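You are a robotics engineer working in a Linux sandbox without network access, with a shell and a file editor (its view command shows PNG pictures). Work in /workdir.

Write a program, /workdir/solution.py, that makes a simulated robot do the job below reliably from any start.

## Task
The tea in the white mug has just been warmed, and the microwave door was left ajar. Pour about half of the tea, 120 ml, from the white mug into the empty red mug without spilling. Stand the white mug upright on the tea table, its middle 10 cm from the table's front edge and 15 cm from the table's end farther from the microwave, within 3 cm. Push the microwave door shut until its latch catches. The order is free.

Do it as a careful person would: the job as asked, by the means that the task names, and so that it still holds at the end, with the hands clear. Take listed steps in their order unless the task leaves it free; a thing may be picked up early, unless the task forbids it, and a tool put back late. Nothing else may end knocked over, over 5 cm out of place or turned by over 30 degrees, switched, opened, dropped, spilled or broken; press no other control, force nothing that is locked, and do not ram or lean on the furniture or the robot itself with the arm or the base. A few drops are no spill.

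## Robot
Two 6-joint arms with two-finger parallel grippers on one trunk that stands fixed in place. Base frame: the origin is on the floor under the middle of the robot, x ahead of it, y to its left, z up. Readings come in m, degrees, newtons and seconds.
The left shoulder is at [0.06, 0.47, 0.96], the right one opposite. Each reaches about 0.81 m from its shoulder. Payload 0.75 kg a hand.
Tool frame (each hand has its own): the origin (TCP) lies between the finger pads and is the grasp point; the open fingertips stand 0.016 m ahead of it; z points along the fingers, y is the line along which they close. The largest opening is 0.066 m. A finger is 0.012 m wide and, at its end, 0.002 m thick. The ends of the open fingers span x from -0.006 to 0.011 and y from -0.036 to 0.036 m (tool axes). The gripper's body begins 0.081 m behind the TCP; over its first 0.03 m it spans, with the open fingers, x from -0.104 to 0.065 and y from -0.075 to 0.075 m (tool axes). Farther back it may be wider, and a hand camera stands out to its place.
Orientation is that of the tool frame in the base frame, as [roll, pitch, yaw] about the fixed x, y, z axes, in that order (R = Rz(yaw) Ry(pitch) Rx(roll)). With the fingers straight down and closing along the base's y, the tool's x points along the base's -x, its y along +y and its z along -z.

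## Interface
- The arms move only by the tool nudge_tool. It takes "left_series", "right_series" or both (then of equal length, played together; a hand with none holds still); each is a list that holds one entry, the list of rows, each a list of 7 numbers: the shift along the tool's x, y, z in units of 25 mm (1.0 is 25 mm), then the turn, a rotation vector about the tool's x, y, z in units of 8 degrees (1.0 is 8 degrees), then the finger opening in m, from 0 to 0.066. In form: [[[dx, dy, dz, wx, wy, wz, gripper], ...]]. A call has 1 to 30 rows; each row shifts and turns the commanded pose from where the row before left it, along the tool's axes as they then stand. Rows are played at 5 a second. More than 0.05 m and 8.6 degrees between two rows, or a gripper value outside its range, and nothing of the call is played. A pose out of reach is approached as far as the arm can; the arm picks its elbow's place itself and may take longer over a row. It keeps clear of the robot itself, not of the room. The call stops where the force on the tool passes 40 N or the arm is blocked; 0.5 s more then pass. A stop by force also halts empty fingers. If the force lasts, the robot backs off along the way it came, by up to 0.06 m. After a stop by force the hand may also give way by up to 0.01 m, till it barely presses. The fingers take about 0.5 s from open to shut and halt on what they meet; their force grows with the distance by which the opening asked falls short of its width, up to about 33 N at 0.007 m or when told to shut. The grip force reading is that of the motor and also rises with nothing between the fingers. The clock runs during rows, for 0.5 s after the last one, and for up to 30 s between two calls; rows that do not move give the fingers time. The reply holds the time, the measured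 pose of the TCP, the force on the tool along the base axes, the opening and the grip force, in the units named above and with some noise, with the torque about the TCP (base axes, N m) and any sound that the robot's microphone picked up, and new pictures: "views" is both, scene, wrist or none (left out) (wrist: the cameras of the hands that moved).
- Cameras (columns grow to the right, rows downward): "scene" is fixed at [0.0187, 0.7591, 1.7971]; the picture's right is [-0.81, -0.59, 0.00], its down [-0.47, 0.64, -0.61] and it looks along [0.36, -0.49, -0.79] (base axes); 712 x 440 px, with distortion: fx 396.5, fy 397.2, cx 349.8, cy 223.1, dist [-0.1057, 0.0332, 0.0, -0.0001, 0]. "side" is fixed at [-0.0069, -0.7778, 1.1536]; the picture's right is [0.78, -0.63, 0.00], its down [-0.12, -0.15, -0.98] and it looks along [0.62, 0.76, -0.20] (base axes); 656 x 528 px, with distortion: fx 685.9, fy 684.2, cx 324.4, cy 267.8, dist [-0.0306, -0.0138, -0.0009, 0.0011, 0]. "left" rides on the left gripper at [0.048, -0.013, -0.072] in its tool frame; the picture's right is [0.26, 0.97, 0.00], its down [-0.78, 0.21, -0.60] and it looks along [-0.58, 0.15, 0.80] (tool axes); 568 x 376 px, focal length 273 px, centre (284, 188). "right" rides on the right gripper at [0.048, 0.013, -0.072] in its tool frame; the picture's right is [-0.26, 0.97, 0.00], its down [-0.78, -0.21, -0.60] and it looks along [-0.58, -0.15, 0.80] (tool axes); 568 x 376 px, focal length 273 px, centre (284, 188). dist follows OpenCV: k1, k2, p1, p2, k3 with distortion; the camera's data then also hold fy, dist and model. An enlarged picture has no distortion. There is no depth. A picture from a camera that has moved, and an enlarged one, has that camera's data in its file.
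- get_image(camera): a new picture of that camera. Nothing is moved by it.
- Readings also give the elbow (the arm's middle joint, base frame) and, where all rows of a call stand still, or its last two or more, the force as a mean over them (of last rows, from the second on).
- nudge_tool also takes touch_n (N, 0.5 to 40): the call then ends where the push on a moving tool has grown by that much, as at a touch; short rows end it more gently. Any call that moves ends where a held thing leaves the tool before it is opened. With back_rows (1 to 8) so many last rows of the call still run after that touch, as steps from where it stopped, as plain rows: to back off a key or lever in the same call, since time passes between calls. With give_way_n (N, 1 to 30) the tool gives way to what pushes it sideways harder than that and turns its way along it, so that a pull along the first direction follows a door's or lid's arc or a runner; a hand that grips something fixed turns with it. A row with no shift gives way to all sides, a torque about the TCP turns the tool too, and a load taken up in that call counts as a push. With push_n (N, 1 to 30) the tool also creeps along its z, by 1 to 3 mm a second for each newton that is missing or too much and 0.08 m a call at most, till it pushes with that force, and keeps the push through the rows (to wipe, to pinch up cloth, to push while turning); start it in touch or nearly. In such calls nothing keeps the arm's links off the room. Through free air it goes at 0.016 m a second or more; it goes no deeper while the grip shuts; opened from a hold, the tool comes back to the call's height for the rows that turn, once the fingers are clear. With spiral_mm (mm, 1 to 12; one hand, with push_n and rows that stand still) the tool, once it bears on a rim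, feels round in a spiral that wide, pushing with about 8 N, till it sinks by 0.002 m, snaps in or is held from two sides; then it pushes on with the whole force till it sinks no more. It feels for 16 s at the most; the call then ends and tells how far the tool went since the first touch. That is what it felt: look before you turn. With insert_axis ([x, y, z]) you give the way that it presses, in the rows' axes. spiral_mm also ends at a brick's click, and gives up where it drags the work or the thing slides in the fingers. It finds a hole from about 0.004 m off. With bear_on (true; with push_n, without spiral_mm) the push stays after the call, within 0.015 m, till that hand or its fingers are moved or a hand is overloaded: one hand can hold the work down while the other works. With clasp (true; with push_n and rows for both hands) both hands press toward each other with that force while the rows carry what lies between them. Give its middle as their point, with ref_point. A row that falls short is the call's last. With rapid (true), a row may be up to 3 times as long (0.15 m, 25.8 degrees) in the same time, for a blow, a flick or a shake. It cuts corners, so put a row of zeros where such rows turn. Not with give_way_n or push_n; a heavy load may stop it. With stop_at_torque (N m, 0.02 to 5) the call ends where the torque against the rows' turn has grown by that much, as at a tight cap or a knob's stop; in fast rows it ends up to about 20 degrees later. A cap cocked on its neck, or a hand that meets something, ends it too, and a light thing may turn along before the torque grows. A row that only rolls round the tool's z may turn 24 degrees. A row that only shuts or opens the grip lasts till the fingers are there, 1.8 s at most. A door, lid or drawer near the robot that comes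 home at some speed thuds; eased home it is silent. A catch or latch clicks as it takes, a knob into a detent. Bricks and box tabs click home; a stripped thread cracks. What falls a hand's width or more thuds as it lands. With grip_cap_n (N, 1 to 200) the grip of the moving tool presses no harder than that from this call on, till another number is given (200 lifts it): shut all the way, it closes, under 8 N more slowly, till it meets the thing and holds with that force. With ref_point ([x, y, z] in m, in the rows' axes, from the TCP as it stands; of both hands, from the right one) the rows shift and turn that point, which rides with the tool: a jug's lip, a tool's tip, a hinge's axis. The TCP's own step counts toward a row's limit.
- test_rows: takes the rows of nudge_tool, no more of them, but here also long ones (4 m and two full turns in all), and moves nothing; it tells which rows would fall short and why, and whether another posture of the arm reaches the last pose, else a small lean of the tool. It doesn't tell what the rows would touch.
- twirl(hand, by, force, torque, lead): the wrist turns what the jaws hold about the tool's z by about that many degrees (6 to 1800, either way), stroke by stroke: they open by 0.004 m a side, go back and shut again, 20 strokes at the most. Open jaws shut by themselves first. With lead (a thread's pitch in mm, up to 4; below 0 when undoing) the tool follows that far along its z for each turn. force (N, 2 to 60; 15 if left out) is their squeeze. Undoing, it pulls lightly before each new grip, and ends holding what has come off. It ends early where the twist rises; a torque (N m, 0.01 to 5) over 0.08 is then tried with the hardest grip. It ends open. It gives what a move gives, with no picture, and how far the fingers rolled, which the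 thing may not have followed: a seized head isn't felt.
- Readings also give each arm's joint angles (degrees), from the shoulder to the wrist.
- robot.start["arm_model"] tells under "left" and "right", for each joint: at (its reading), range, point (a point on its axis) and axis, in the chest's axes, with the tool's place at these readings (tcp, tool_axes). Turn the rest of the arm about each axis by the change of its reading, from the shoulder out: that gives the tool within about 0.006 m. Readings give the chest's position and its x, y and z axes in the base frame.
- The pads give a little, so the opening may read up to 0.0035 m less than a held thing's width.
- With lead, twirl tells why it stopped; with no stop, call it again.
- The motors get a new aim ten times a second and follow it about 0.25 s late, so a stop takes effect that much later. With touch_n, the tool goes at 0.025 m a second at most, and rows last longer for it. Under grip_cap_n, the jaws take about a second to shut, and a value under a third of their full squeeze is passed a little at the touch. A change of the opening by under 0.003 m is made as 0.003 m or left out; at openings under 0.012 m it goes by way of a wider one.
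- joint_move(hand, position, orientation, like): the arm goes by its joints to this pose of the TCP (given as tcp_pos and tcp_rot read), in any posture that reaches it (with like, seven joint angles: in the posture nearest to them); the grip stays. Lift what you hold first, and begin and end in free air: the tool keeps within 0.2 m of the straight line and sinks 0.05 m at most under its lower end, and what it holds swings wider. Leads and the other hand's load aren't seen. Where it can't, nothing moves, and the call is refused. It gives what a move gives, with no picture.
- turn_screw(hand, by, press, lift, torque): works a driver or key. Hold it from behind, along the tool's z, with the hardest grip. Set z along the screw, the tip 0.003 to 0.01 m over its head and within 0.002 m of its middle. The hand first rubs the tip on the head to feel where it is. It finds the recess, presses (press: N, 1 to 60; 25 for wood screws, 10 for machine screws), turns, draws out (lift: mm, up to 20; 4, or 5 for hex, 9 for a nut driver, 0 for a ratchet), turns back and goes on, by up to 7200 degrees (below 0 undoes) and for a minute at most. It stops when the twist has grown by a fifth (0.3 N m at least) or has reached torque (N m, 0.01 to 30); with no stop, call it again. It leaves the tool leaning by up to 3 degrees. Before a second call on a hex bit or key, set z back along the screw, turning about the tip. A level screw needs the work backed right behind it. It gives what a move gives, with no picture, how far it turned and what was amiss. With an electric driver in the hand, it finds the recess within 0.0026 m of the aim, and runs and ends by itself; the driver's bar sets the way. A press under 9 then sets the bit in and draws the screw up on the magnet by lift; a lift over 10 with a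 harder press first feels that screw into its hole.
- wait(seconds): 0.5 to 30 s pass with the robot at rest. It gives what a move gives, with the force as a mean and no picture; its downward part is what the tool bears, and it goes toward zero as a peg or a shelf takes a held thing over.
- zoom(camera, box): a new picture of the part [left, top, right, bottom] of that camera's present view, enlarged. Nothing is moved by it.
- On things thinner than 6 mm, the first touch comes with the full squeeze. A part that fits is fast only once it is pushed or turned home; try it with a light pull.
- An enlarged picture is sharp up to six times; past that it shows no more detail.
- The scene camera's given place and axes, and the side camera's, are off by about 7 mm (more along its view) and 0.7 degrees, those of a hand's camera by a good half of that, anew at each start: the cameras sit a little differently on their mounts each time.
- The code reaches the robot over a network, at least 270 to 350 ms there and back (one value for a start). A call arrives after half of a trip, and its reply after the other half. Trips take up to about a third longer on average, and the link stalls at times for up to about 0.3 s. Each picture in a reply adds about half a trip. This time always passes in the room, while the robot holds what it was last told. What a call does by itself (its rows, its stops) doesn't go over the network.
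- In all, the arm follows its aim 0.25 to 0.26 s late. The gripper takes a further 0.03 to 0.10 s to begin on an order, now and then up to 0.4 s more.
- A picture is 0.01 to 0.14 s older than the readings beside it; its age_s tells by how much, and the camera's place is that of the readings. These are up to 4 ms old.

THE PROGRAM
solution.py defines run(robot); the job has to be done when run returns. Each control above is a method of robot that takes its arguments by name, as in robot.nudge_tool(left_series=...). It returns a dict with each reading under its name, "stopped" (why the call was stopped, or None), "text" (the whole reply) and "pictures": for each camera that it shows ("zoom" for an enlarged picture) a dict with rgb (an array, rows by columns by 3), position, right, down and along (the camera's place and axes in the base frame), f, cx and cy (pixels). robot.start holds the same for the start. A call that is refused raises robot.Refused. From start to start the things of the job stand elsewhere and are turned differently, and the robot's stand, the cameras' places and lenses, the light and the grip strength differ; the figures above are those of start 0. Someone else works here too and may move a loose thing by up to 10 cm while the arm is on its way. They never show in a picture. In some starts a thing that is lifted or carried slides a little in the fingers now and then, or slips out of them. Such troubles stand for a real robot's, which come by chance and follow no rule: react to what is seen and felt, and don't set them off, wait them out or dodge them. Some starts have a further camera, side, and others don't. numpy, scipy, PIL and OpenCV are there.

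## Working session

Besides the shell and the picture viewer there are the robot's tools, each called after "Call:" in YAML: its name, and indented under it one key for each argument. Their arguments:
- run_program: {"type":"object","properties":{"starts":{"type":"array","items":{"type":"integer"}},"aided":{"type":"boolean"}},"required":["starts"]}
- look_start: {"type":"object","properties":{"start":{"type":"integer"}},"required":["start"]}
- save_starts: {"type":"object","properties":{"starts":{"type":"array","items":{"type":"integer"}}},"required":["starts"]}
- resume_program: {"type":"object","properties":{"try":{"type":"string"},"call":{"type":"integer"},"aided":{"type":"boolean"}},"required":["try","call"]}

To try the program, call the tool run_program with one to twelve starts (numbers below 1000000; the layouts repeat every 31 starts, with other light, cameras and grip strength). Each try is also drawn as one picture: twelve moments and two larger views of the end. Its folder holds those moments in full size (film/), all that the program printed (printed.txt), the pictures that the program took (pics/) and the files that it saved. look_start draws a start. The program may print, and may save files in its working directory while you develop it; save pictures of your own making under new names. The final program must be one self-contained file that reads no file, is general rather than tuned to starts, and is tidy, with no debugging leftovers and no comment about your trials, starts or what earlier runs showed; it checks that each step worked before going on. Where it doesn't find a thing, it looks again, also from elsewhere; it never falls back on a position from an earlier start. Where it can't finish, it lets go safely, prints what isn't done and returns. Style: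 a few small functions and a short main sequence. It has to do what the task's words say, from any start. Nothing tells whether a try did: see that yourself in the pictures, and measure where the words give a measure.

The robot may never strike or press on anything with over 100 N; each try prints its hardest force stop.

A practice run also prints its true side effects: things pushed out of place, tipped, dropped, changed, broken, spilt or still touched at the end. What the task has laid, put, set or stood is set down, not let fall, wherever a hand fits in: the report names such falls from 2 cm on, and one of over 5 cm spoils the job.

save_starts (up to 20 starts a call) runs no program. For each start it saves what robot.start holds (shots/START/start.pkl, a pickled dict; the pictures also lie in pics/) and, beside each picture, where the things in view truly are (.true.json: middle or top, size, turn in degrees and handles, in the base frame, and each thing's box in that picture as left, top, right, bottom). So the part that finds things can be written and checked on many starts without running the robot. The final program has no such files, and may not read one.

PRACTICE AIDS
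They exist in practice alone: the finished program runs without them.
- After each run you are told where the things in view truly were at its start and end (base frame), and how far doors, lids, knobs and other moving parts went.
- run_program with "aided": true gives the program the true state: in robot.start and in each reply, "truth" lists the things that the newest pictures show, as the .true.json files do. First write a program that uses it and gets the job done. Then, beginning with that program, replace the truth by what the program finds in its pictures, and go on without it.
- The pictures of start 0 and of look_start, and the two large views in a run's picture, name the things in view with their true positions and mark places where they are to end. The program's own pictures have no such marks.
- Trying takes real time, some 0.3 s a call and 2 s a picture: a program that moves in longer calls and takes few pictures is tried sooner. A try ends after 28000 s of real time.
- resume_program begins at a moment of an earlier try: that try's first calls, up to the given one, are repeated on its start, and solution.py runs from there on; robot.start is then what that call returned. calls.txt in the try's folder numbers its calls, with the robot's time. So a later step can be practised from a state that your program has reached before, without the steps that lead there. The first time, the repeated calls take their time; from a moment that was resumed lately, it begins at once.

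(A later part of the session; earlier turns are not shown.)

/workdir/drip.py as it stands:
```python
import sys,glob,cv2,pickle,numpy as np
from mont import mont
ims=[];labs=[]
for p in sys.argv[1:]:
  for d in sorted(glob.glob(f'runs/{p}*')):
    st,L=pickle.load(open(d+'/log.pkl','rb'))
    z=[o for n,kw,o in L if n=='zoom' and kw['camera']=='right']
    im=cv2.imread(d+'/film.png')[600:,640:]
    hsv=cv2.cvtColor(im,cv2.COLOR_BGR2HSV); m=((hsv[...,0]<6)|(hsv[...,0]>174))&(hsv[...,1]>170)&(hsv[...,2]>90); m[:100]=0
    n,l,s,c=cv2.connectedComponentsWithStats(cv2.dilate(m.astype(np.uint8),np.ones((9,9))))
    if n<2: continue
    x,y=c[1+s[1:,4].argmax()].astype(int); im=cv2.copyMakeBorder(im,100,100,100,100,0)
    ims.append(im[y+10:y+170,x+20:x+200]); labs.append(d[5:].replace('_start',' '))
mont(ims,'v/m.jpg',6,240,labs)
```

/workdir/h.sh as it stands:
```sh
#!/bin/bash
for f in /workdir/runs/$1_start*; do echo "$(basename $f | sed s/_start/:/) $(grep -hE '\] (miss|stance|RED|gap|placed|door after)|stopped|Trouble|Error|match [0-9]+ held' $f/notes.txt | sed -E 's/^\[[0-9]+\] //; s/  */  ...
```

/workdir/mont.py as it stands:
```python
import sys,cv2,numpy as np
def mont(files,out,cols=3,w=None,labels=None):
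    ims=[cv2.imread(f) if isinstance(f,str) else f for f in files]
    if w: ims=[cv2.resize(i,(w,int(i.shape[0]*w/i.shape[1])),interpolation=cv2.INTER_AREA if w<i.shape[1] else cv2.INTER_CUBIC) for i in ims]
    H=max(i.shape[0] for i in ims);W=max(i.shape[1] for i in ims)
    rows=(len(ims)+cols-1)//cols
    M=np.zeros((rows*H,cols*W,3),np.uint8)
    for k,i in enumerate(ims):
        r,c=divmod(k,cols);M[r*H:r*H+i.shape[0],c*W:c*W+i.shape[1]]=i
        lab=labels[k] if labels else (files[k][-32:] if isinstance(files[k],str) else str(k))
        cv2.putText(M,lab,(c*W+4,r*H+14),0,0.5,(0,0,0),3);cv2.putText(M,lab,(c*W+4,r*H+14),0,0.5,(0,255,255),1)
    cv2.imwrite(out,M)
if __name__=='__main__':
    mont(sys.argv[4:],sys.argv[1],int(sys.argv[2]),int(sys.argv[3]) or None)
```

```bash
cd /workdir; ./h.sh 036 330; python drip.py 036
```

```text
036:182 door 0 True g0.009 s168 h0.71(1,21) [10 -24 -28] h0.75(1,20) [2 -1 -21] h0.79(1,19) [0 1 -1] RED 118 h0.83(-5,18) placed [-0.0011 -0.0004]  
036:187 door -0 True g0.0084 s168 h0.71(1,7) [6 -24 -34] h0.75(3,13) [4 -14 -7] h0.76(3,14) [0 3 0] RED 118 h0.86(2,12) placed [0.0009 -0.002]  
036:188 door -0 True g0.0089 s168 h0.76(4,17) [12 -27 -30] h0.79(4,15) [0 -1 -10] h0.78(4,15) [-0 0 -2] RED 124 h0.86(3,13) placed [0.0059 0.0007]  
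036:189 door 0 True g0.0086 s168 h0.78(2,18) [9 -43 -15] h0.77(2,18) [-4 -5 -16] h0.76(3,17) [0 -0 0] RED 118 h0.77(2,14) placed [0.0096 -0.0139]  
036:190 door -0 True g0.0097 s168 h0.79(0,3) [3 -21 -25] h0.85(1,1) [-3 -6 -14] h0.83(1,1) [1 0 0] RED 126 h0.77(1,2) placed [0.0006 -0.0074]  
036:192 door 0 True g0.0099 s168 h0.77(3,18) h0.79(-0,18) s168 h0.77(-0,20) [2 -24 -31] h0.82(-0,20) [-0 -3 -15] h0.82(-0,20) [-0 2 -2] RED 122 h0.85(-3,18) placed [0.0039 -0.0064]  
036:193 door 0 True g0.0086 s168 h0.77(2,18) [8 -40 -20] h0.75(2,17) [-0 -5 -12] h0.74(2,16) [0 0 -0] RED 117 h0.79(1,14) placed [0.0057 -0.008]  
036:195 door 0 True g0.0085 s168 h0.78(3,20) [12 -41 -24] h0.80(3,20) [-3 -4 -16] h0.83(3,20) [-0 0 0] RED 118 h0.84(-1,18) placed [0.0099 -0.009]  
036:196 door 0 True g0.0105 s168 h0.78(-3,12) [-1 -19 -30] h0.80(-3,10) [-4 -6 -14] h0.81(-3,10) [-0 1 -1] RED 119 h0.82(-6,11) placed [0.0033 -0.0026]  
036:203 door 0 True g0.0091 s168 h0.79(3,23) [13 -35 -30] h0.82(3,23) [2 -6 -10] h0.87(3,23) [-1 0 1] RED 116 h0.84(1,18) placed [0.0027 0.0017]  
036:211 door 1 True g0.0093 s168 h0.80(1,6) [0 -23 -25] h0.76(3,11) [-1 -18 -10] h0.79(4,13) [-2 1 -2] RED 124 h0.84(4,11) placed [0.0075 -0.0049]  
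036:214 door -0 True g0.0084 s168 h0.78(2,16) [10 -34 -23] h0.79(2,14) [0 -3 -13] h0.80(2,13) [1 2 -0] RED 124 h0.82(1,11) placed [0.0002 -0.0022]  
```

View /workdir/v/m.jpg

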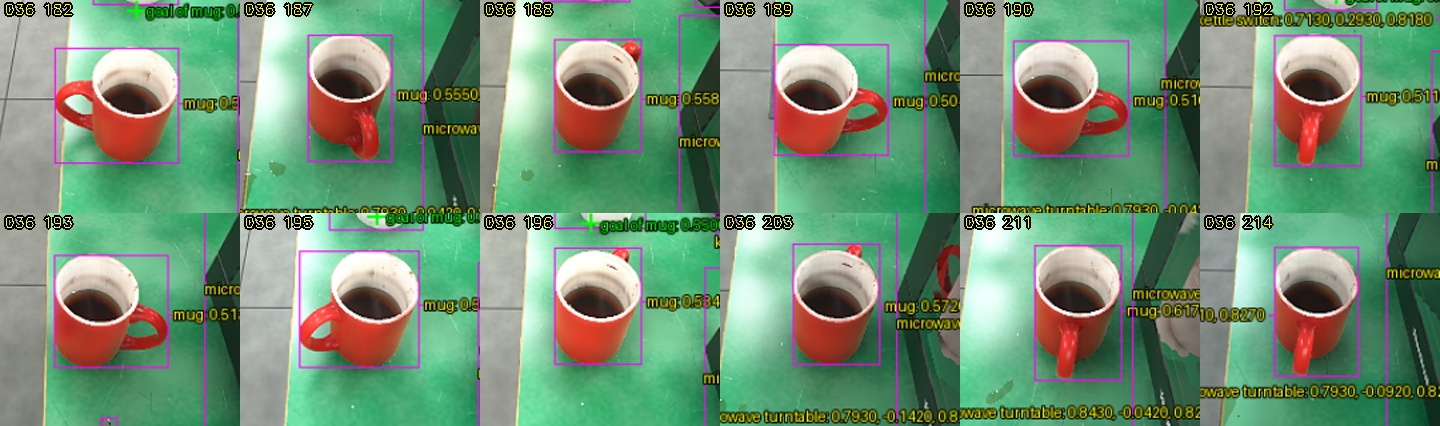

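Call:
run_program:
  starts: [82,300,301,302,303,304,305,306,307,308,309,310]

```text
start 82: the program ran to its end; ended at 163 s after 88 calls; force stops 0; side effects: none; picture: runs/037_start82/film.png
truly, at the start (base frame, m): mug middle [0.526, 0.019, 0.827], turned 180.0 degrees; mug middle [0.511, -0.107, 0.827], turned -139.0 degrees; microwave door middle [0.602, -0.129, 0.916], turned to 20.0 degrees (shut 0.0, open 100.0); teaspoon middle [0.51, -0.273, 0.787], turned -90.0 degrees; microwave power dial middle [0.63, -0.353, 0.967], turned to 180.0 degrees (shut 0.0, open 180.0); microwave timer dial middle [0.63, -0.353, 0.874], turned to 0.0 degrees (shut 0.0, open 300.0)
truly, at the end (base frame, m): mug middle [0.545, 0.241, 0.827], turned -175.0 degrees; mug middle [0.562, -0.156, 0.827], turned -136.0 degrees; microwave door middle [0.658, -0.134, 0.916], turned to -0.0 degrees (shut 0.0, open 100.0); microwave power dial middle [0.63, -0.353, 0.967], turned to 180.0 degrees (shut 0.0, open 180.0); microwave timer dial middle [0.63, -0.353, 0.874], turned to 0.0 degrees (shut 0.0, open 300.0); mug middle [0.8, -0.132, 1.087], turned 90.0 degrees; teaspoon middle [0.51, -0.273, 0.787], turned -90.0 degrees; sponge middle [0.611, -0.424, 0.796]; microwave turntable middle [0.793, -0.142, 0.828], turned to 0.0 degrees (shut 0.0, open 90.0); kettle switch middle [0.713, 0.193, 0.818], turned to 0.0 degrees (shut 0.0, open 14.0)
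truly, parts that move: microwave door turns from 0 (shut) to 100 (open) degrees: 20 at the start, 0 to 20 on the way, -0 at the end; microwave power dial turns from 0 (shut) to 180 (open) degrees: 180 at the start, 180 to 180 on the way, 180 at the end; microwave timer dial turns from 0 (shut) to 300 (open) degrees: 0 at the start, 0 to 0 on the way, 0 at the end; kettle lid turns from 0 (shut) to 82 (open) degrees: -0 at the start, -0 to -0 on the way, -0 at the end; kettle switch turns from 0 (shut) to 14 (open) degrees: 0 at the start, 0 to 0 on the way, 0 at the end; microwave turntable turns from 0 (shut) to 90 (open) degrees: 0 at the start, 0 to 0 on the way, 0 at the end
Not done: pouring the tea, because the left arm cannot reach where it has to go.

start 300: the program ran to its end; ended at 155 s after 79 calls; force stops 0; side effects: none; picture: runs/037_start300/film.png
truly, at the start (base frame, m): mug middle [0.521, 0.255, 0.827], turned 180.0 degrees; mug middle [0.553, 0.028, 0.827], turned -141.0 degrees; tea table top [0.56, 0.0, 0.78], turned 90.0 degrees; microwave door middle [0.602, -0.079, 0.916], turned to 20.0 degrees (shut 0.0, open 100.0); teaspoon middle [0.51, -0.15, 0.787], turned -90.0 degrees; microwave power dial middle [0.63, -0.303, 0.967], turned to 180.0 degrees (shut 0.0, open 180.0)
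truly, at the end (base frame, m): mug middle [0.55, 0.294, 0.827], turned -179.0 degrees; mug middle [0.553, 0.028, 0.827], turned -141.0 degrees; tea table top [0.56, 0.0, 0.78], turned 90.0 degrees; microwave door middle [0.658, -0.084, 0.916], turned to -0.0 degrees (shut 0.0, open 100.0); microwave power dial middle [0.63, -0.303, 0.967], turned to 180.0 degrees (shut 0.0, open 180.0); mug middle [0.8, -0.082, 1.087], turned 90.0 degrees; microwave timer dial middle [0.63, -0.303, 0.874], turned to 0.0 degrees (shut 0.0, open 300.0); teaspoon middle [0.51, -0.15, 0.787], turned -90.0 degrees; microwave turntable middle [0.793, -0.092, 0.828], turned to 0.0 degrees (shut 0.0, open 90.0); sponge middle [0.611, -0.374, 0.796]; kettle switch middle [0.713, 0.243, 0.818], turned to 0.0 degrees (shut 0.0, open 14.0)
truly, parts that move: microwave door turns from 0 (shut) to 100 (open) degrees: 20 at the start, -0 to 20 on the way, -0 at the end; microwave power dial turns from 0 (shut) to 180 (open) degrees: 180 at the start, 180 to 180 on the way, 180 at the end; kettle lid turns from 0 (shut) to 82 (open) degrees: -0 at the start, -0 to -0 on the way, -0 at the end; kettle switch turns from 0 (shut) to 14 (open) degrees: 0 at the start, 0 to 0 on the way, 0 at the end; microwave timer dial turns from 0 (shut) to 300 (open) degrees: 0 at the start, 0 to 0 on the way, 0 at the end; microwave turntable turns from 0 (shut) to 90 (open) degrees: 0 at the start, 0 to 0 on the way, 0 at the end

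start 301: the program ran to its end; ended at 147 s after 78 calls; force stops 0; side effects: none; picture: runs/037_start301/film.png
truly, at the start (base frame, m): mug middle [0.52, 0.154, 0.827], turned 180.0 degrees; mug middle [0.534, 0.002, 0.827], turned -66.0 degrees; microwave door middle [0.602, -0.079, 0.916], turned to 20.0 degrees (shut 0.0, open 100.0); teaspoon middle [0.51, -0.191, 0.787], turned -90.0 degrees; microwave power dial middle [0.63, -0.303, 0.967], turned to 180.0 degrees (shut 0.0, open 180.0); microwave timer dial middle [0.63, -0.303, 0.874], turned to 0.0 degrees (shut 0.0, open 300.0)
truly, at the end (base frame, m): mug middle [0.538, 0.299, 0.827], turned 172.0 degrees; mug middle [0.534, 0.002, 0.827], turned -65.0 degrees; microwave door middle [0.658, -0.084, 0.916], turned to -0.0 degrees (shut 0.0, open 100.0); microwave power dial middle [0.63, -0.303, 0.967], turned to 180.0 degrees (shut 0.0, open 180.0); mug middle [0.8, -0.082, 1.087], turned 90.0 degrees; microwave timer dial middle [0.63, -0.303, 0.874], turned to 0.0 degrees (shut 0.0, open 300.0); teaspoon middle [0.51, -0.191, 0.787], turned -90.0 degrees; microwave turntable middle [0.793, -0.092, 0.828], turned to 0.0 degrees (shut 0.0, open 90.0); sponge middle [0.611, -0.374, 0.796]; kettle switch middle [0.713, 0.243, 0.818], turned to 0.0 degrees (shut 0.0, open 14.0)
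truly, parts that move: microwave door turns from 0 (shut) to 100 (open) degrees: 20 at the start, -0 to 20 on the way, -0 at the end; microwave power dial turns from 0 (shut) to 180 (open) degrees: 180 at the start, 180 to 180 on the way, 180 at the end; microwave timer dial turns from 0 (shut) to 300 (open) degrees: 0 at the start, 0 to 0 on the way, 0 at the end; kettle lid turns from 0 (shut) to 82 (open) degrees: -0 at the start, -0 to -0 on the way, -0 at the end; kettle switch turns from 0 (shut) to 14 (open) degrees: 0 at the start, 0 to 0 on the way, 0 at the end; microwave turntable turns from 0 (shut) to 90 (open) degrees: 0 at the start, 0 to 0 on the way, 0 at the end

start 302: the program ran to its end; ended at 166 s after 92 calls; force stops 0; side effects: none; picture: runs/037_start302/film.png
truly, at the start (base frame, m): mug middle [0.507, 0.18, 0.827], turned -180.0 degrees; mug middle [0.533, 0.02, 0.827], turned -154.0 degrees; tea table top [0.56, 0.05, 0.78], turned 90.0 degrees; microwave door middle [0.602, -0.029, 0.916], turned to 20.0 degrees (shut 0.0, open 100.0); teaspoon middle [0.51, -0.184, 0.787], turned -90.0 degrees; microwave power dial middle [0.631, -0.253, 0.967], turned to 180.0 degrees (shut 0.0, open 180.0); microwave timer dial middle [0.631, -0.253, 0.874], turned to 0.0 degrees (shut 0.0, open 300.0)
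truly, at the end (base frame, m): mug middle [0.544, 0.349, 0.827], turned 167.0 degrees; mug middle [0.533, 0.02, 0.827], turned -154.0 degrees; tea table top [0.56, 0.05, 0.78], turned 90.0 degrees; microwave door middle [0.658, -0.034, 0.916], turned to -0.0 degrees (shut 0.0, open 100.0); microwave power dial middle [0.631, -0.253, 0.967], turned to 180.0 degrees (shut 0.0, open 180.0); microwave timer dial middle [0.631, -0.253, 0.874], turned to 0.0 degrees (shut 0.0, open 300.0); mug middle [0.8, -0.032, 1.087], turned 90.0 degrees; teaspoon middle [0.51, -0.184, 0.787], turned -90.0 degrees; sponge middle [0.611, -0.324, 0.796]; microwave turntable middle [0.794, -0.042, 0.828], turned to 0.0 degrees (shut 0.0, open 90.0); kettle switch middle [0.713, 0.293, 0.818], turned to 0.0 degrees (shut 0.0, open 14.0); kettle lid middle [0.81, 0.345, 0.995], turned to -0.0 degrees (shut 0.0, open 82.0)
truly, parts that move: microwave door turns from 0 (shut) to 100 (open) degrees: 20 at the start, -0 to 20 on the way, -0 at the end; microwave power dial turns from 0 (shut) to 180 (open) degrees: 180 at the start, 180 to 180 on the way, 180 at the end; microwave timer dial turns from 0 (shut) to 300 (open) degrees: 0 at the start, 0 to 0 on the way, 0 at the end; kettle lid turns from 0 (shut) to 82 (open) degrees: -0 at the start, -0 to -0 on the way, -0 at the end; kettle switch turns from 0 (shut) to 14 (open) degrees: 0 at the start, 0 to 0 on the way, 0 at the end; microwave turntable turns from 0 (shut) to 90 (open) degrees: 0 at the start, 0 to 0 on the way, 0 at the end

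start 303: the program ran to its end; ended at 149 s after 83 calls; force stops 0; side effects: none; picture: runs/037_start303/film.png
truly, at the start (base frame, m): mug middle [0.544, 0.215, 0.827], turned -180.0 degrees; mug middle [0.557, 0.075, 0.827], turned -103.0 degrees; tea table top [0.56, 0.0, 0.78], turned 90.0 degrees; microwave door middle [0.602, -0.079, 0.916], turned to 20.0 degrees (shut 0.0, open 100.0); teaspoon middle [0.51, -0.12, 0.787], turned -90.0 degrees; microwave power dial middle [0.631, -0.303, 0.967], turned to 180.0 degrees (shut 0.0, open 180.0)
truly, at the end (base frame, m): mug middle [0.543, 0.301, 0.827], turned 177.0 degrees; mug middle [0.557, 0.075, 0.827], turned -103.0 degrees; tea table top [0.56, 0.0, 0.78], turned 90.0 degrees; microwave door middle [0.658, -0.084, 0.916], turned to -0.0 degrees (shut 0.0, open 100.0); mug middle [0.8, -0.082, 1.087], turned 90.0 degrees; microwave power dial middle [0.631, -0.303, 0.967], turned to 180.0 degrees (shut 0.0, open 180.0); teaspoon middle [0.51, -0.12, 0.787], turned -90.0 degrees; microwave timer dial middle [0.631, -0.303, 0.874], turned to 0.0 degrees (shut 0.0, open 300.0); microwave turntable middle [0.794, -0.092, 0.828], turned to 0.0 degrees (shut 0.0, open 90.0); kettle switch middle [0.713, 0.243, 0.818], turned to 0.0 degrees (shut 0.0, open 14.0)
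truly, parts that move: microwave door turns from 0 (shut) to 100 (open) degrees: 20 at the start, -0 to 20 on the way, -0 at the end; microwave power dial turns from 0 (shut) to 180 (open) degrees: 180 at the start, 180 to 180 on the way, 180 at the end; kettle lid turns from 0 (shut) to 82 (open) degrees: -0 at the start, -0 to -0 on the way, -0 at the end; kettle switch turns from 0 (shut) to 14 (open) degrees: 0 at the start, 0 to 0 on the way, 0 at the end; microwave timer dial turns from 0 (shut) to 300 (open) degrees: 0 at the start, 0 to 0 on the way, 0 at the end; microwave turntable turns from 0 (shut) to 90 (open) degrees: 0 at the start, 0 to 0 on the way, 0 at the end

start 304: the program ran to its end; ended at 186 s after 96 calls; force stops 0; side effects: none; picture: runs/037_start304/film.png
truly, at the start (base frame, m): mug middle [0.6, 0.262, 0.827], turned -180.0 degrees; mug middle [0.617, 0.068, 0.827], turned -100.0 degrees; tea table top [0.61, 0.05, 0.78], turned 90.0 degrees; microwave door middle [0.652, -0.029, 0.916], turned to 20.0 degrees (shut 0.0, open 100.0); teaspoon middle [0.56, -0.137, 0.787], turned -90.0 degrees; microwave power dial middle [0.681, -0.253, 0.967], turned to 180.0 degrees (shut 0.0, open 180.0)
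truly, at the end (base frame, m): mug middle [0.588, 0.352, 0.827], turned 172.0 degrees; mug middle [0.617, 0.068, 0.827], turned -100.0 degrees; tea table top [0.61, 0.05, 0.78], turned 90.0 degrees; microwave door middle [0.708, -0.034, 0.916], turned to -0.0 degrees (shut 0.0, open 100.0); microwave power dial middle [0.681, -0.253, 0.967], turned to 180.0 degrees (shut 0.0, open 180.0); mug middle [0.85, -0.032, 1.087], turned 90.0 degrees; microwave timer dial middle [0.681, -0.253, 0.874], turned to 0.0 degrees (shut 0.0, open 300.0); teaspoon middle [0.56, -0.137, 0.787], turned -90.0 degrees; microwave turntable middle [0.844, -0.042, 0.828], turned to 0.0 degrees (shut 0.0, open 90.0); sponge middle [0.661, -0.324, 0.796]; kettle switch middle [0.763, 0.293, 0.818], turned to 0.0 degrees (shut 0.0, open 14.0)
truly, parts that move: microwave door turns from 0 (shut) to 100 (open) degrees: 20 at the start, -0 to 20 on the way, -0 at the end; microwave power dial turns from 0 (shut) to 180 (open) degrees: 180 at the start, 180 to 180 on the way, 180 at the end; kettle switch turns from 0 (shut) to 14 (open) degrees: 0 at the start, 0 to 0 on the way, 0 at the end; kettle lid turns from 0 (shut) to 82 (open) degrees: -0 at the start, -0 to -0 on the way, -0 at the end; microwave timer dial turns from 0 (shut) to 300 (open) degrees: 0 at the start, 0 to 0 on the way, 0 at the end; microwave turntable turns from 0 (shut) to 90 (open) degrees: 0 at the start, 0 to 0 on the way, 0 at the end

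start 305: the program ran to its end; ended at 156 s after 81 calls; force stops 0; side effects: none; picture: runs/037_start305/film.png
truly, at the start (base frame, m): mug middle [0.524, 0.22, 0.827], turned -180.0 degrees; mug middle [0.557, 0.061, 0.827], turned -76.0 degrees; tea table top [0.56, 0.0, 0.78], turned 90.0 degrees; microwave door middle [0.602, -0.079, 0.916], turned to 20.0 degrees (shut 0.0, open 100.0); teaspoon middle [0.51, -0.124, 0.787], turned -90.0 degrees; microwave power dial middle [0.631, -0.303, 0.967], turned to 180.0 degrees (shut 0.0, open 180.0)
truly, at the end (base frame, m): mug middle [0.543, 0.298, 0.827], turned 177.0 degrees; mug middle [0.557, 0.061, 0.827], turned -76.0 degrees; tea table top [0.56, 0.0, 0.78], turned 90.0 degrees; microwave door middle [0.658, -0.084, 0.916], turned to -0.0 degrees (shut 0.0, open 100.0); mug middle [0.8, -0.082, 1.087], turned 90.0 degrees; microwave power dial middle [0.631, -0.303, 0.967], turned to 180.0 degrees (shut 0.0, open 180.0); teaspoon middle [0.51, -0.124, 0.787], turned -90.0 degrees; microwave timer dial middle [0.631, -0.303, 0.874], turned to 0.0 degrees (shut 0.0, open 300.0); microwave turntable middle [0.794, -0.092, 0.828], turned to 0.0 degrees (shut 0.0, open 90.0); kettle switch middle [0.713, 0.243, 0.818], turned to 0.0 degrees (shut 0.0, open 14.0)
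truly, parts that move: microwave door turns from 0 (shut) to 100 (open) degrees: 20 at the start, -0 to 20 on the way, -0 at the end; microwave power dial turns from 0 (shut) to 180 (open) degrees: 180 at the start, 180 to 180 on the way, 180 at the end; kettle lid turns from 0 (shut) to 82 (open) degrees: -0 at the start, -0 to -0 on the way, -0 at the end; kettle switch turns from 0 (shut) to 14 (open) degrees: 0 at the start, 0 to 0 on the way, 0 at the end; microwave timer dial turns from 0 (shut) to 300 (open) degrees: 0 at the start, 0 to 0 on the way, 0 at the end; microwave turntable turns from 0 (shut) to 90 (open) degrees: 0 at the start, 0 to 0 on the way, 0 at the end

start 306: the program ran to its end; ended at 156 s after 87 calls; force stops 0; side effects: none; picture: runs/037_start306/film.png
truly, at the start (base frame, m): mug middle [0.546, 0.204, 0.827], turned 180.0 degrees; mug middle [0.502, 0.11, 0.827], turned 180.0 degrees; tea table top [0.56, 0.05, 0.78], turned 90.0 degrees; microwave door middle [0.602, -0.029, 0.916], turned to 20.0 degrees (shut 0.0, open 100.0); teaspoon middle [0.51, -0.07, 0.787], turned -90.0 degrees; microwave power dial middle [0.63, -0.253, 0.967], turned to 180.0 degrees (shut 0.0, open 180.0); microwave timer dial middle [0.63, -0.253, 0.874], turned to 0.0 degrees (shut 0.0, open 300.0)
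truly, at the end (base frame, m): mug middle [0.545, 0.343, 0.827], turned 175.0 degrees; mug middle [0.502, 0.11, 0.827], turned 180.0 degrees; tea table top [0.56, 0.05, 0.78], turned 90.0 degrees; microwave door middle [0.658, -0.034, 0.916], turned to -0.0 degrees (shut 0.0, open 100.0); microwave power dial middle [0.63, -0.253, 0.967], turned to 180.0 degrees (shut 0.0, open 180.0); mug middle [0.8, -0.032, 1.087], turned 90.0 degrees; teaspoon middle [0.51, -0.07, 0.787], turned -90.0 degrees; microwave timer dial middle [0.63, -0.253, 0.874], turned to 0.0 degrees (shut 0.0, open 300.0); microwave turntable middle [0.793, -0.042, 0.828], turned to 0.0 degrees (shut 0.0, open 90.0); kettle switch middle [0.713, 0.293, 0.818], turned to 0.0 degrees (shut 0.0, open 14.0)
truly, parts that move: microwave door turns from 0 (shut) to 100 (open) degrees: 20 at the start, -0 to 20 on the way, -0 at the end; microwave power dial turns from 0 (shut) to 180 (open) degrees: 180 at the start, 180 to 180 on the way, 180 at the end; microwave timer dial turns from 0 (shut) to 300 (open) degrees: 0 at the start, 0 to 0 on the way, 0 at the end; kettle lid turns from 0 (shut) to 82 (open) degrees: -0 at the start, -0 to -0 on the way, -0 at the end; kettle switch turns from 0 (shut) to 14 (open) degrees: 0 at the start, 0 to 0 on the way, 0 at the end; microwave turntable turns from 0 (shut) to 90 (open) degrees: 0 at the start, 0 to 0 on the way, 0 at the end

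start 307: the program ran to its end; ended at 168 s after 87 calls; force stops 0; side effects: none; picture: runs/037_start307/film.png
truly, at the start (base frame, m): mug middle [0.507, 0.215, 0.827], turned 180.0 degrees; mug middle [0.534, -0.041, 0.827], turned -102.0 degrees; tea table top [0.56, 0.0, 0.78], turned 90.0 degrees; microwave door middle [0.602, -0.079, 0.916], turned to 20.0 degrees (shut 0.0, open 100.0); teaspoon middle [0.51, -0.219, 0.787], turned -90.0 degrees; microwave power dial middle [0.63, -0.303, 0.967], turned to 180.0 degrees (shut 0.0, open 180.0); microwave timer dial middle [0.63, -0.303, 0.874], turned to 0.0 degrees (shut 0.0, open 300.0)
truly, at the end (base frame, m): mug middle [0.547, 0.299, 0.827], turned -179.0 degrees; mug middle [0.534, -0.041, 0.827], turned -102.0 degrees; tea table top [0.56, 0.0, 0.78], turned 90.0 degrees; microwave door middle [0.658, -0.084, 0.916], turned to -0.0 degrees (shut 0.0, open 100.0); microwave power dial middle [0.63, -0.303, 0.967], turned to 180.0 degrees (shut 0.0, open 180.0); microwave timer dial middle [0.63, -0.303, 0.874], turned to 0.0 degrees (shut 0.0, open 300.0); mug middle [0.8, -0.082, 1.087], turned 90.0 degrees; teaspoon middle [0.51, -0.219, 0.787], turned -90.0 degrees; sponge middle [0.611, -0.374, 0.796]; microwave turntable middle [0.793, -0.092, 0.828], turned to 0.0 degrees (shut 0.0, open 90.0); kettle switch middle [0.713, 0.243, 0.818], turned to 0.0 degrees (shut 0.0, open 14.0); kettle lid middle [0.811, 0.295, 0.995], turned to -0.0 degrees (shut 0.0, open 82.0)
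truly, parts that move: microwave door turns from 0 (shut) to 100 (open) degrees: 20 at the start, -0 to 20 on the way, -0 at the end; microwave power dial turns from 0 (shut) to 180 (open) degrees: 180 at the start, 180 to 180 on the way, 180 at the end; microwave timer dial turns from 0 (shut) to 300 (open) degrees: 0 at the start, 0 to 0 on the way, 0 at the end; kettle lid turns from 0 (shut) to 82 (open) degrees: -0 at the start, -0 to -0 on the way, -0 at the end; kettle switch turns from 0 (shut) to 14 (open) degrees: 0 at the start, 0 to 0 on the way, 0 at the end; microwave turntable turns from 0 (shut) to 90 (open) degrees: 0 at the start, 0 to 0 on the way, 0 at the end

start 308: the program ran to its end; ended at 148 s after 82 calls; force stops 0; side effects: none; picture: runs/037_start308/film.png
truly, at the start (base frame, m): mug middle [0.546, 0.218, 0.827], turned -180.0 degrees; mug middle [0.53, 0.05, 0.827], turned 15.0 degrees; tea table top [0.56, 0.05, 0.78], turned 90.0 degrees; microwave door middle [0.602, -0.029, 0.916], turned to 20.0 degrees (shut 0.0, open 100.0); teaspoon middle [0.51, -0.159, 0.787], turned -90.0 degrees; microwave power dial middle [0.631, -0.253, 0.967], turned to 180.0 degrees (shut 0.0, open 180.0); microwave timer dial middle [0.631, -0.253, 0.874], turned to 0.0 degrees (shut 0.0, open 300.0)
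truly, at the end (base frame, m): mug middle [0.545, 0.342, 0.827], turned -176.0 degrees; mug middle [0.53, 0.05, 0.827], turned 15.0 degrees; tea table top [0.56, 0.05, 0.78], turned 90.0 degrees; microwave door middle [0.658, -0.034, 0.916], turned to -0.0 degrees (shut 0.0, open 100.0); microwave power dial middle [0.631, -0.253, 0.967], turned to 180.0 degrees (shut 0.0, open 180.0); microwave timer dial middle [0.631, -0.253, 0.874], turned to 0.0 degrees (shut 0.0, open 300.0); mug middle [0.8, -0.032, 1.087], turned 90.0 degrees; teaspoon middle [0.51, -0.159, 0.787], turned -90.0 degrees; sponge middle [0.611, -0.324, 0.796]; kettle switch middle [0.713, 0.293, 0.818], turned to 0.0 degrees (shut 0.0, open 14.0)
truly, parts that move: microwave door turns from 0 (shut) to 100 (open) degrees: 20 at the start, 0 to 20 on the way, -0 at the end; microwave power dial turns from 0 (shut) to 180 (open) degrees: 180 at the start, 180 to 180 on the way, 180 at the end; microwave timer dial turns from 0 (shut) to 300 (open) degrees: 0 at the start, 0 to 0 on the way, 0 at the end; kettle lid turns from 0 (shut) to 82 (open) degrees: -0 at the start, -0 to -0 on the way, -0 at the end; kettle switch turns from 0 (shut) to 14 (open) degrees: 0 at the start, 0 to 0 on the way, 0 at the end; microwave turntable turns from 0 (shut) to 90 (open) degrees: 0 at the start, 0 to 0 on the way, 0 at the end

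start 309: the program ran to its end; ended at 161 s after 87 calls; force stops 0; side effects: none; picture: runs/037_start309/film.png
truly, at the start (base frame, m): mug middle [0.523, 0.248, 0.827], turned -180.0 degrees; mug middle [0.496, 0.008, 0.827], turned -60.0 degrees; tea table top [0.56, 0.05, 0.78], turned 90.0 degrees; microwave door middle [0.602, -0.029, 0.916], turned to 20.0 degrees (shut 0.0, open 100.0); teaspoon middle [0.51, -0.177, 0.787], turned -90.0 degrees; microwave power dial middle [0.631, -0.253, 0.967], turned to 180.0 degrees (shut 0.0, open 180.0); microwave timer dial middle [0.631, -0.253, 0.874], turned to 0.0 degrees (shut 0.0, open 300.0)
truly, at the end (base frame, m): mug middle [0.543, 0.337, 0.827], turned 173.0 degrees; mug middle [0.496, 0.008, 0.827], turned -60.0 degrees; tea table top [0.56, 0.05, 0.78], turned 90.0 degrees; microwave door middle [0.658, -0.034, 0.916], turned to -0.0 degrees (shut 0.0, open 100.0); microwave power dial middle [0.631, -0.253, 0.967], turned to 180.0 degrees (shut 0.0, open 180.0); microwave timer dial middle [0.631, -0.253, 0.874], turned to 0.0 degrees (shut 0.0, open 300.0); teaspoon middle [0.51, -0.177, 0.787], turned -90.0 degrees; mug middle [0.8, -0.032, 1.087], turned 90.0 degrees; sponge middle [0.611, -0.324, 0.796]; kettle switch middle [0.713, 0.293, 0.818], turned to 0.0 degrees (shut 0.0, open 14.0)
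truly, parts that move: microwave door turns from 0 (shut) to 100 (open) degrees: 20 at the start, -0 to 20 on the way, -0 at the end; microwave power dial turns from 0 (shut) to 180 (open) degrees: 180 at the start, 180 to 180 on the way, 180 at the end; microwave timer dial turns from 0 (shut) to 300 (open) degrees: 0 at the start, 0 to 0 on the way, 0 at the end; kettle lid turns from 0 (shut) to 82 (open) degrees: -0 at the start, -0 to -0 on the way, -0 at the end; kettle switch turns from 0 (shut) to 14 (open) degrees: 0 at the start, 0 to 0 on the way, 0 at the end; microwave turntable turns from 0 (shut) to 90 (open) degrees: 0 at the start, 0 to 0 on the way, 0 at the end

start 310: the program ran to its end; ended at 147 s after 77 calls; force stops 0; side effects: none; picture: runs/037_start310/film.png
truly, at the start (base frame, m): mug middle [0.539, 0.204, 0.827], turned 180.0 degrees; mug middle [0.503, 0.048, 0.827], turned -36.0 degrees; tea table top [0.56, 0.05, 0.78], turned 90.0 degrees; microwave door middle [0.602, -0.029, 0.916], turned to 20.0 degrees (shut 0.0, open 100.0); teaspoon middle [0.51, -0.125, 0.787], turned -90.0 degrees; microwave power dial middle [0.63, -0.253, 0.967], turned to 180.0 degrees (shut 0.0, open 180.0); microwave timer dial middle [0.63, -0.253, 0.874], turned to 0.0 degrees (shut 0.0, open 300.0)
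truly, at the end (base frame, m): mug middle [0.547, 0.338, 0.827], turned 175.0 degrees; mug middle [0.503, 0.048, 0.827], turned -36.0 degrees; tea table top [0.56, 0.05, 0.78], turned 90.0 degrees; microwave door middle [0.658, -0.034, 0.916], turned to -0.0 degrees (shut 0.0, open 100.0); microwave power dial middle [0.63, -0.253, 0.967], turned to 180.0 degrees (shut 0.0, open 180.0); teaspoon middle [0.51, -0.125, 0.787], turned -90.0 degrees; microwave timer dial middle [0.63, -0.253, 0.874], turned to 0.0 degrees (shut 0.0, open 300.0); mug middle [0.8, -0.032, 1.087], turned 90.0 degrees; kettle switch middle [0.713, 0.293, 0.818], turned to 0.0 degrees (shut 0.0, open 14.0); sponge middle [0.611, -0.324, 0.796]; kettle lid middle [0.811, 0.345, 0.995], turned to -0.0 degrees (shut 0.0, open 82.0)
truly, parts that move: microwave door turns from 0 (shut) to 100 (open) degrees: 20 at the start, -0 to 20 on the way, -0 at the end; microwave power dial turns from 0 (shut) to 180 (open) degrees: 180 at the start, 180 to 180 on the way, 180 at the end; microwave timer dial turns from 0 (shut) to 300 (open) degrees: 0 at the start, 0 to 0 on the way, 0 at the end; kettle lid turns from 0 (shut) to 82 (open) degrees: -0 at the start, -0 to -0 on the way, -0 at the end; kettle switch turns from 0 (shut) to 14 (open) degrees: 0 at the start, 0 to 0 on the way, 0 at the end; microwave turntable turns from 0 (shut) to 90 (open) degrees: 0 at the start, 0 to 0 on the way, 0 at the end
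```

```bash
cd /workdir; ./h.sh 037 330; python drip.py 037
```

```text
037:300 door -0 True g0.0083 s168 h0.77(1,17) [9 -38 -27] h0.74(2,15) [-0 -4 -15] h0.76(2,15) [1 3 -1] RED 119 h0.86(1,12) placed [0.0102 -0.0062]  
037:301 door -0 True g0.0102 s168 h0.79(0,5) [2 -21 -26] h0.84(1,3) [-2 -4 -12] h0.84(1,3) [1 1 1] RED 122 h0.87(2,3) placed [-0.0025 -0.0021]  
037:302 door 0 True g0.0092 s168 h0.80(4,16) [7 -35 -21] h0.76(0,17) [-2 -2 -13] h0.80(0,17) [2 1 -1] RED 126 h0.82(-6,14) placed [0.0037 -0.0032]  
037:303 door 0 True g0.0088 s168 h0.79(3,17) [11 -30 -26] h0.75(3,15) [-1 -3 -14] h0.79(3,14) [0 -0 0] RED 122 h0.87(3,12) placed [0.0031 -0.0006]  
037:304 door 1 True g0.0103 s168 h0.76(1,8) [2 -14 -27] h0.71(4,15) [3 -18 -10] h0.75(5,17) [-2 1 -2] RED 122 h0.84(4,14) placed [-0.0016 0.0004]  
037:305 door -0 True g0.0099 s168 h0.79(4,23) [10 -37 -23] h0.82(5,25) [-2 -4 -16] h0.85(5,24) [-0 2 -1] RED 122 h0.86(4,20) placed [0.0025 -0.003]  
037:306 door 0 True g0.0095 s168 h0.79(4,24) [15 -40 -22] h0.82(5,25) [-1 -4 -18] h0.84(5,24) [-0 1 -2] RED 122 h0.85(4,22) placed [0.0037 -0.0067]  
037:307 door -0 True g0.0099 s168 h0.76(0,1) [-2 -12 -27] h0.80(1,-0) [-1 -6 -14] h0.80(1,-1) [0 0 0] RED 126 h0.83(1,-0) placed [0.0065 -0.0003]  
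037:308 door -0 True g0.0099 s168 h0.82(2,6) [0 -26 -23] h0.86(2,4) [-4 -7 -12] h0.85(2,4) [0 -1 0] RED 123 h0.85(2,3) placed [0.0056 -0.0086]  
037:309 door -0 True g0.0083 s168 h0.80(2,16) [9 -48 -18] h0.76(3,13) [-6 -4 -16] h0.78(3,13) [2 -1 -0] RED 118 h0.80(3,10) placed [0.0038 -0.0152]  
037:310 door -0 True g0.0099 s168 h0.81(3,23) [13 -50 -23] h0.86(4,23) [-5 -6 -15] h0.86(4,22) [-0 0 -2] RED 115 h0.79(1,19) placed [0.0055 -0.0123]  
037:82 door -0 True g0.0094 s168 h0.80(5,17) h0.79(5,15) s168  raise Trouble(f"the {side} arm cannot reach where it has to go") <run_path>.Trouble: the left arm cannot reach where it has to go h0.82(5,13) placed [0.0057 -0.0086]  Not done: pouring the tea, because the left arm cannot reach where it has to go.
```

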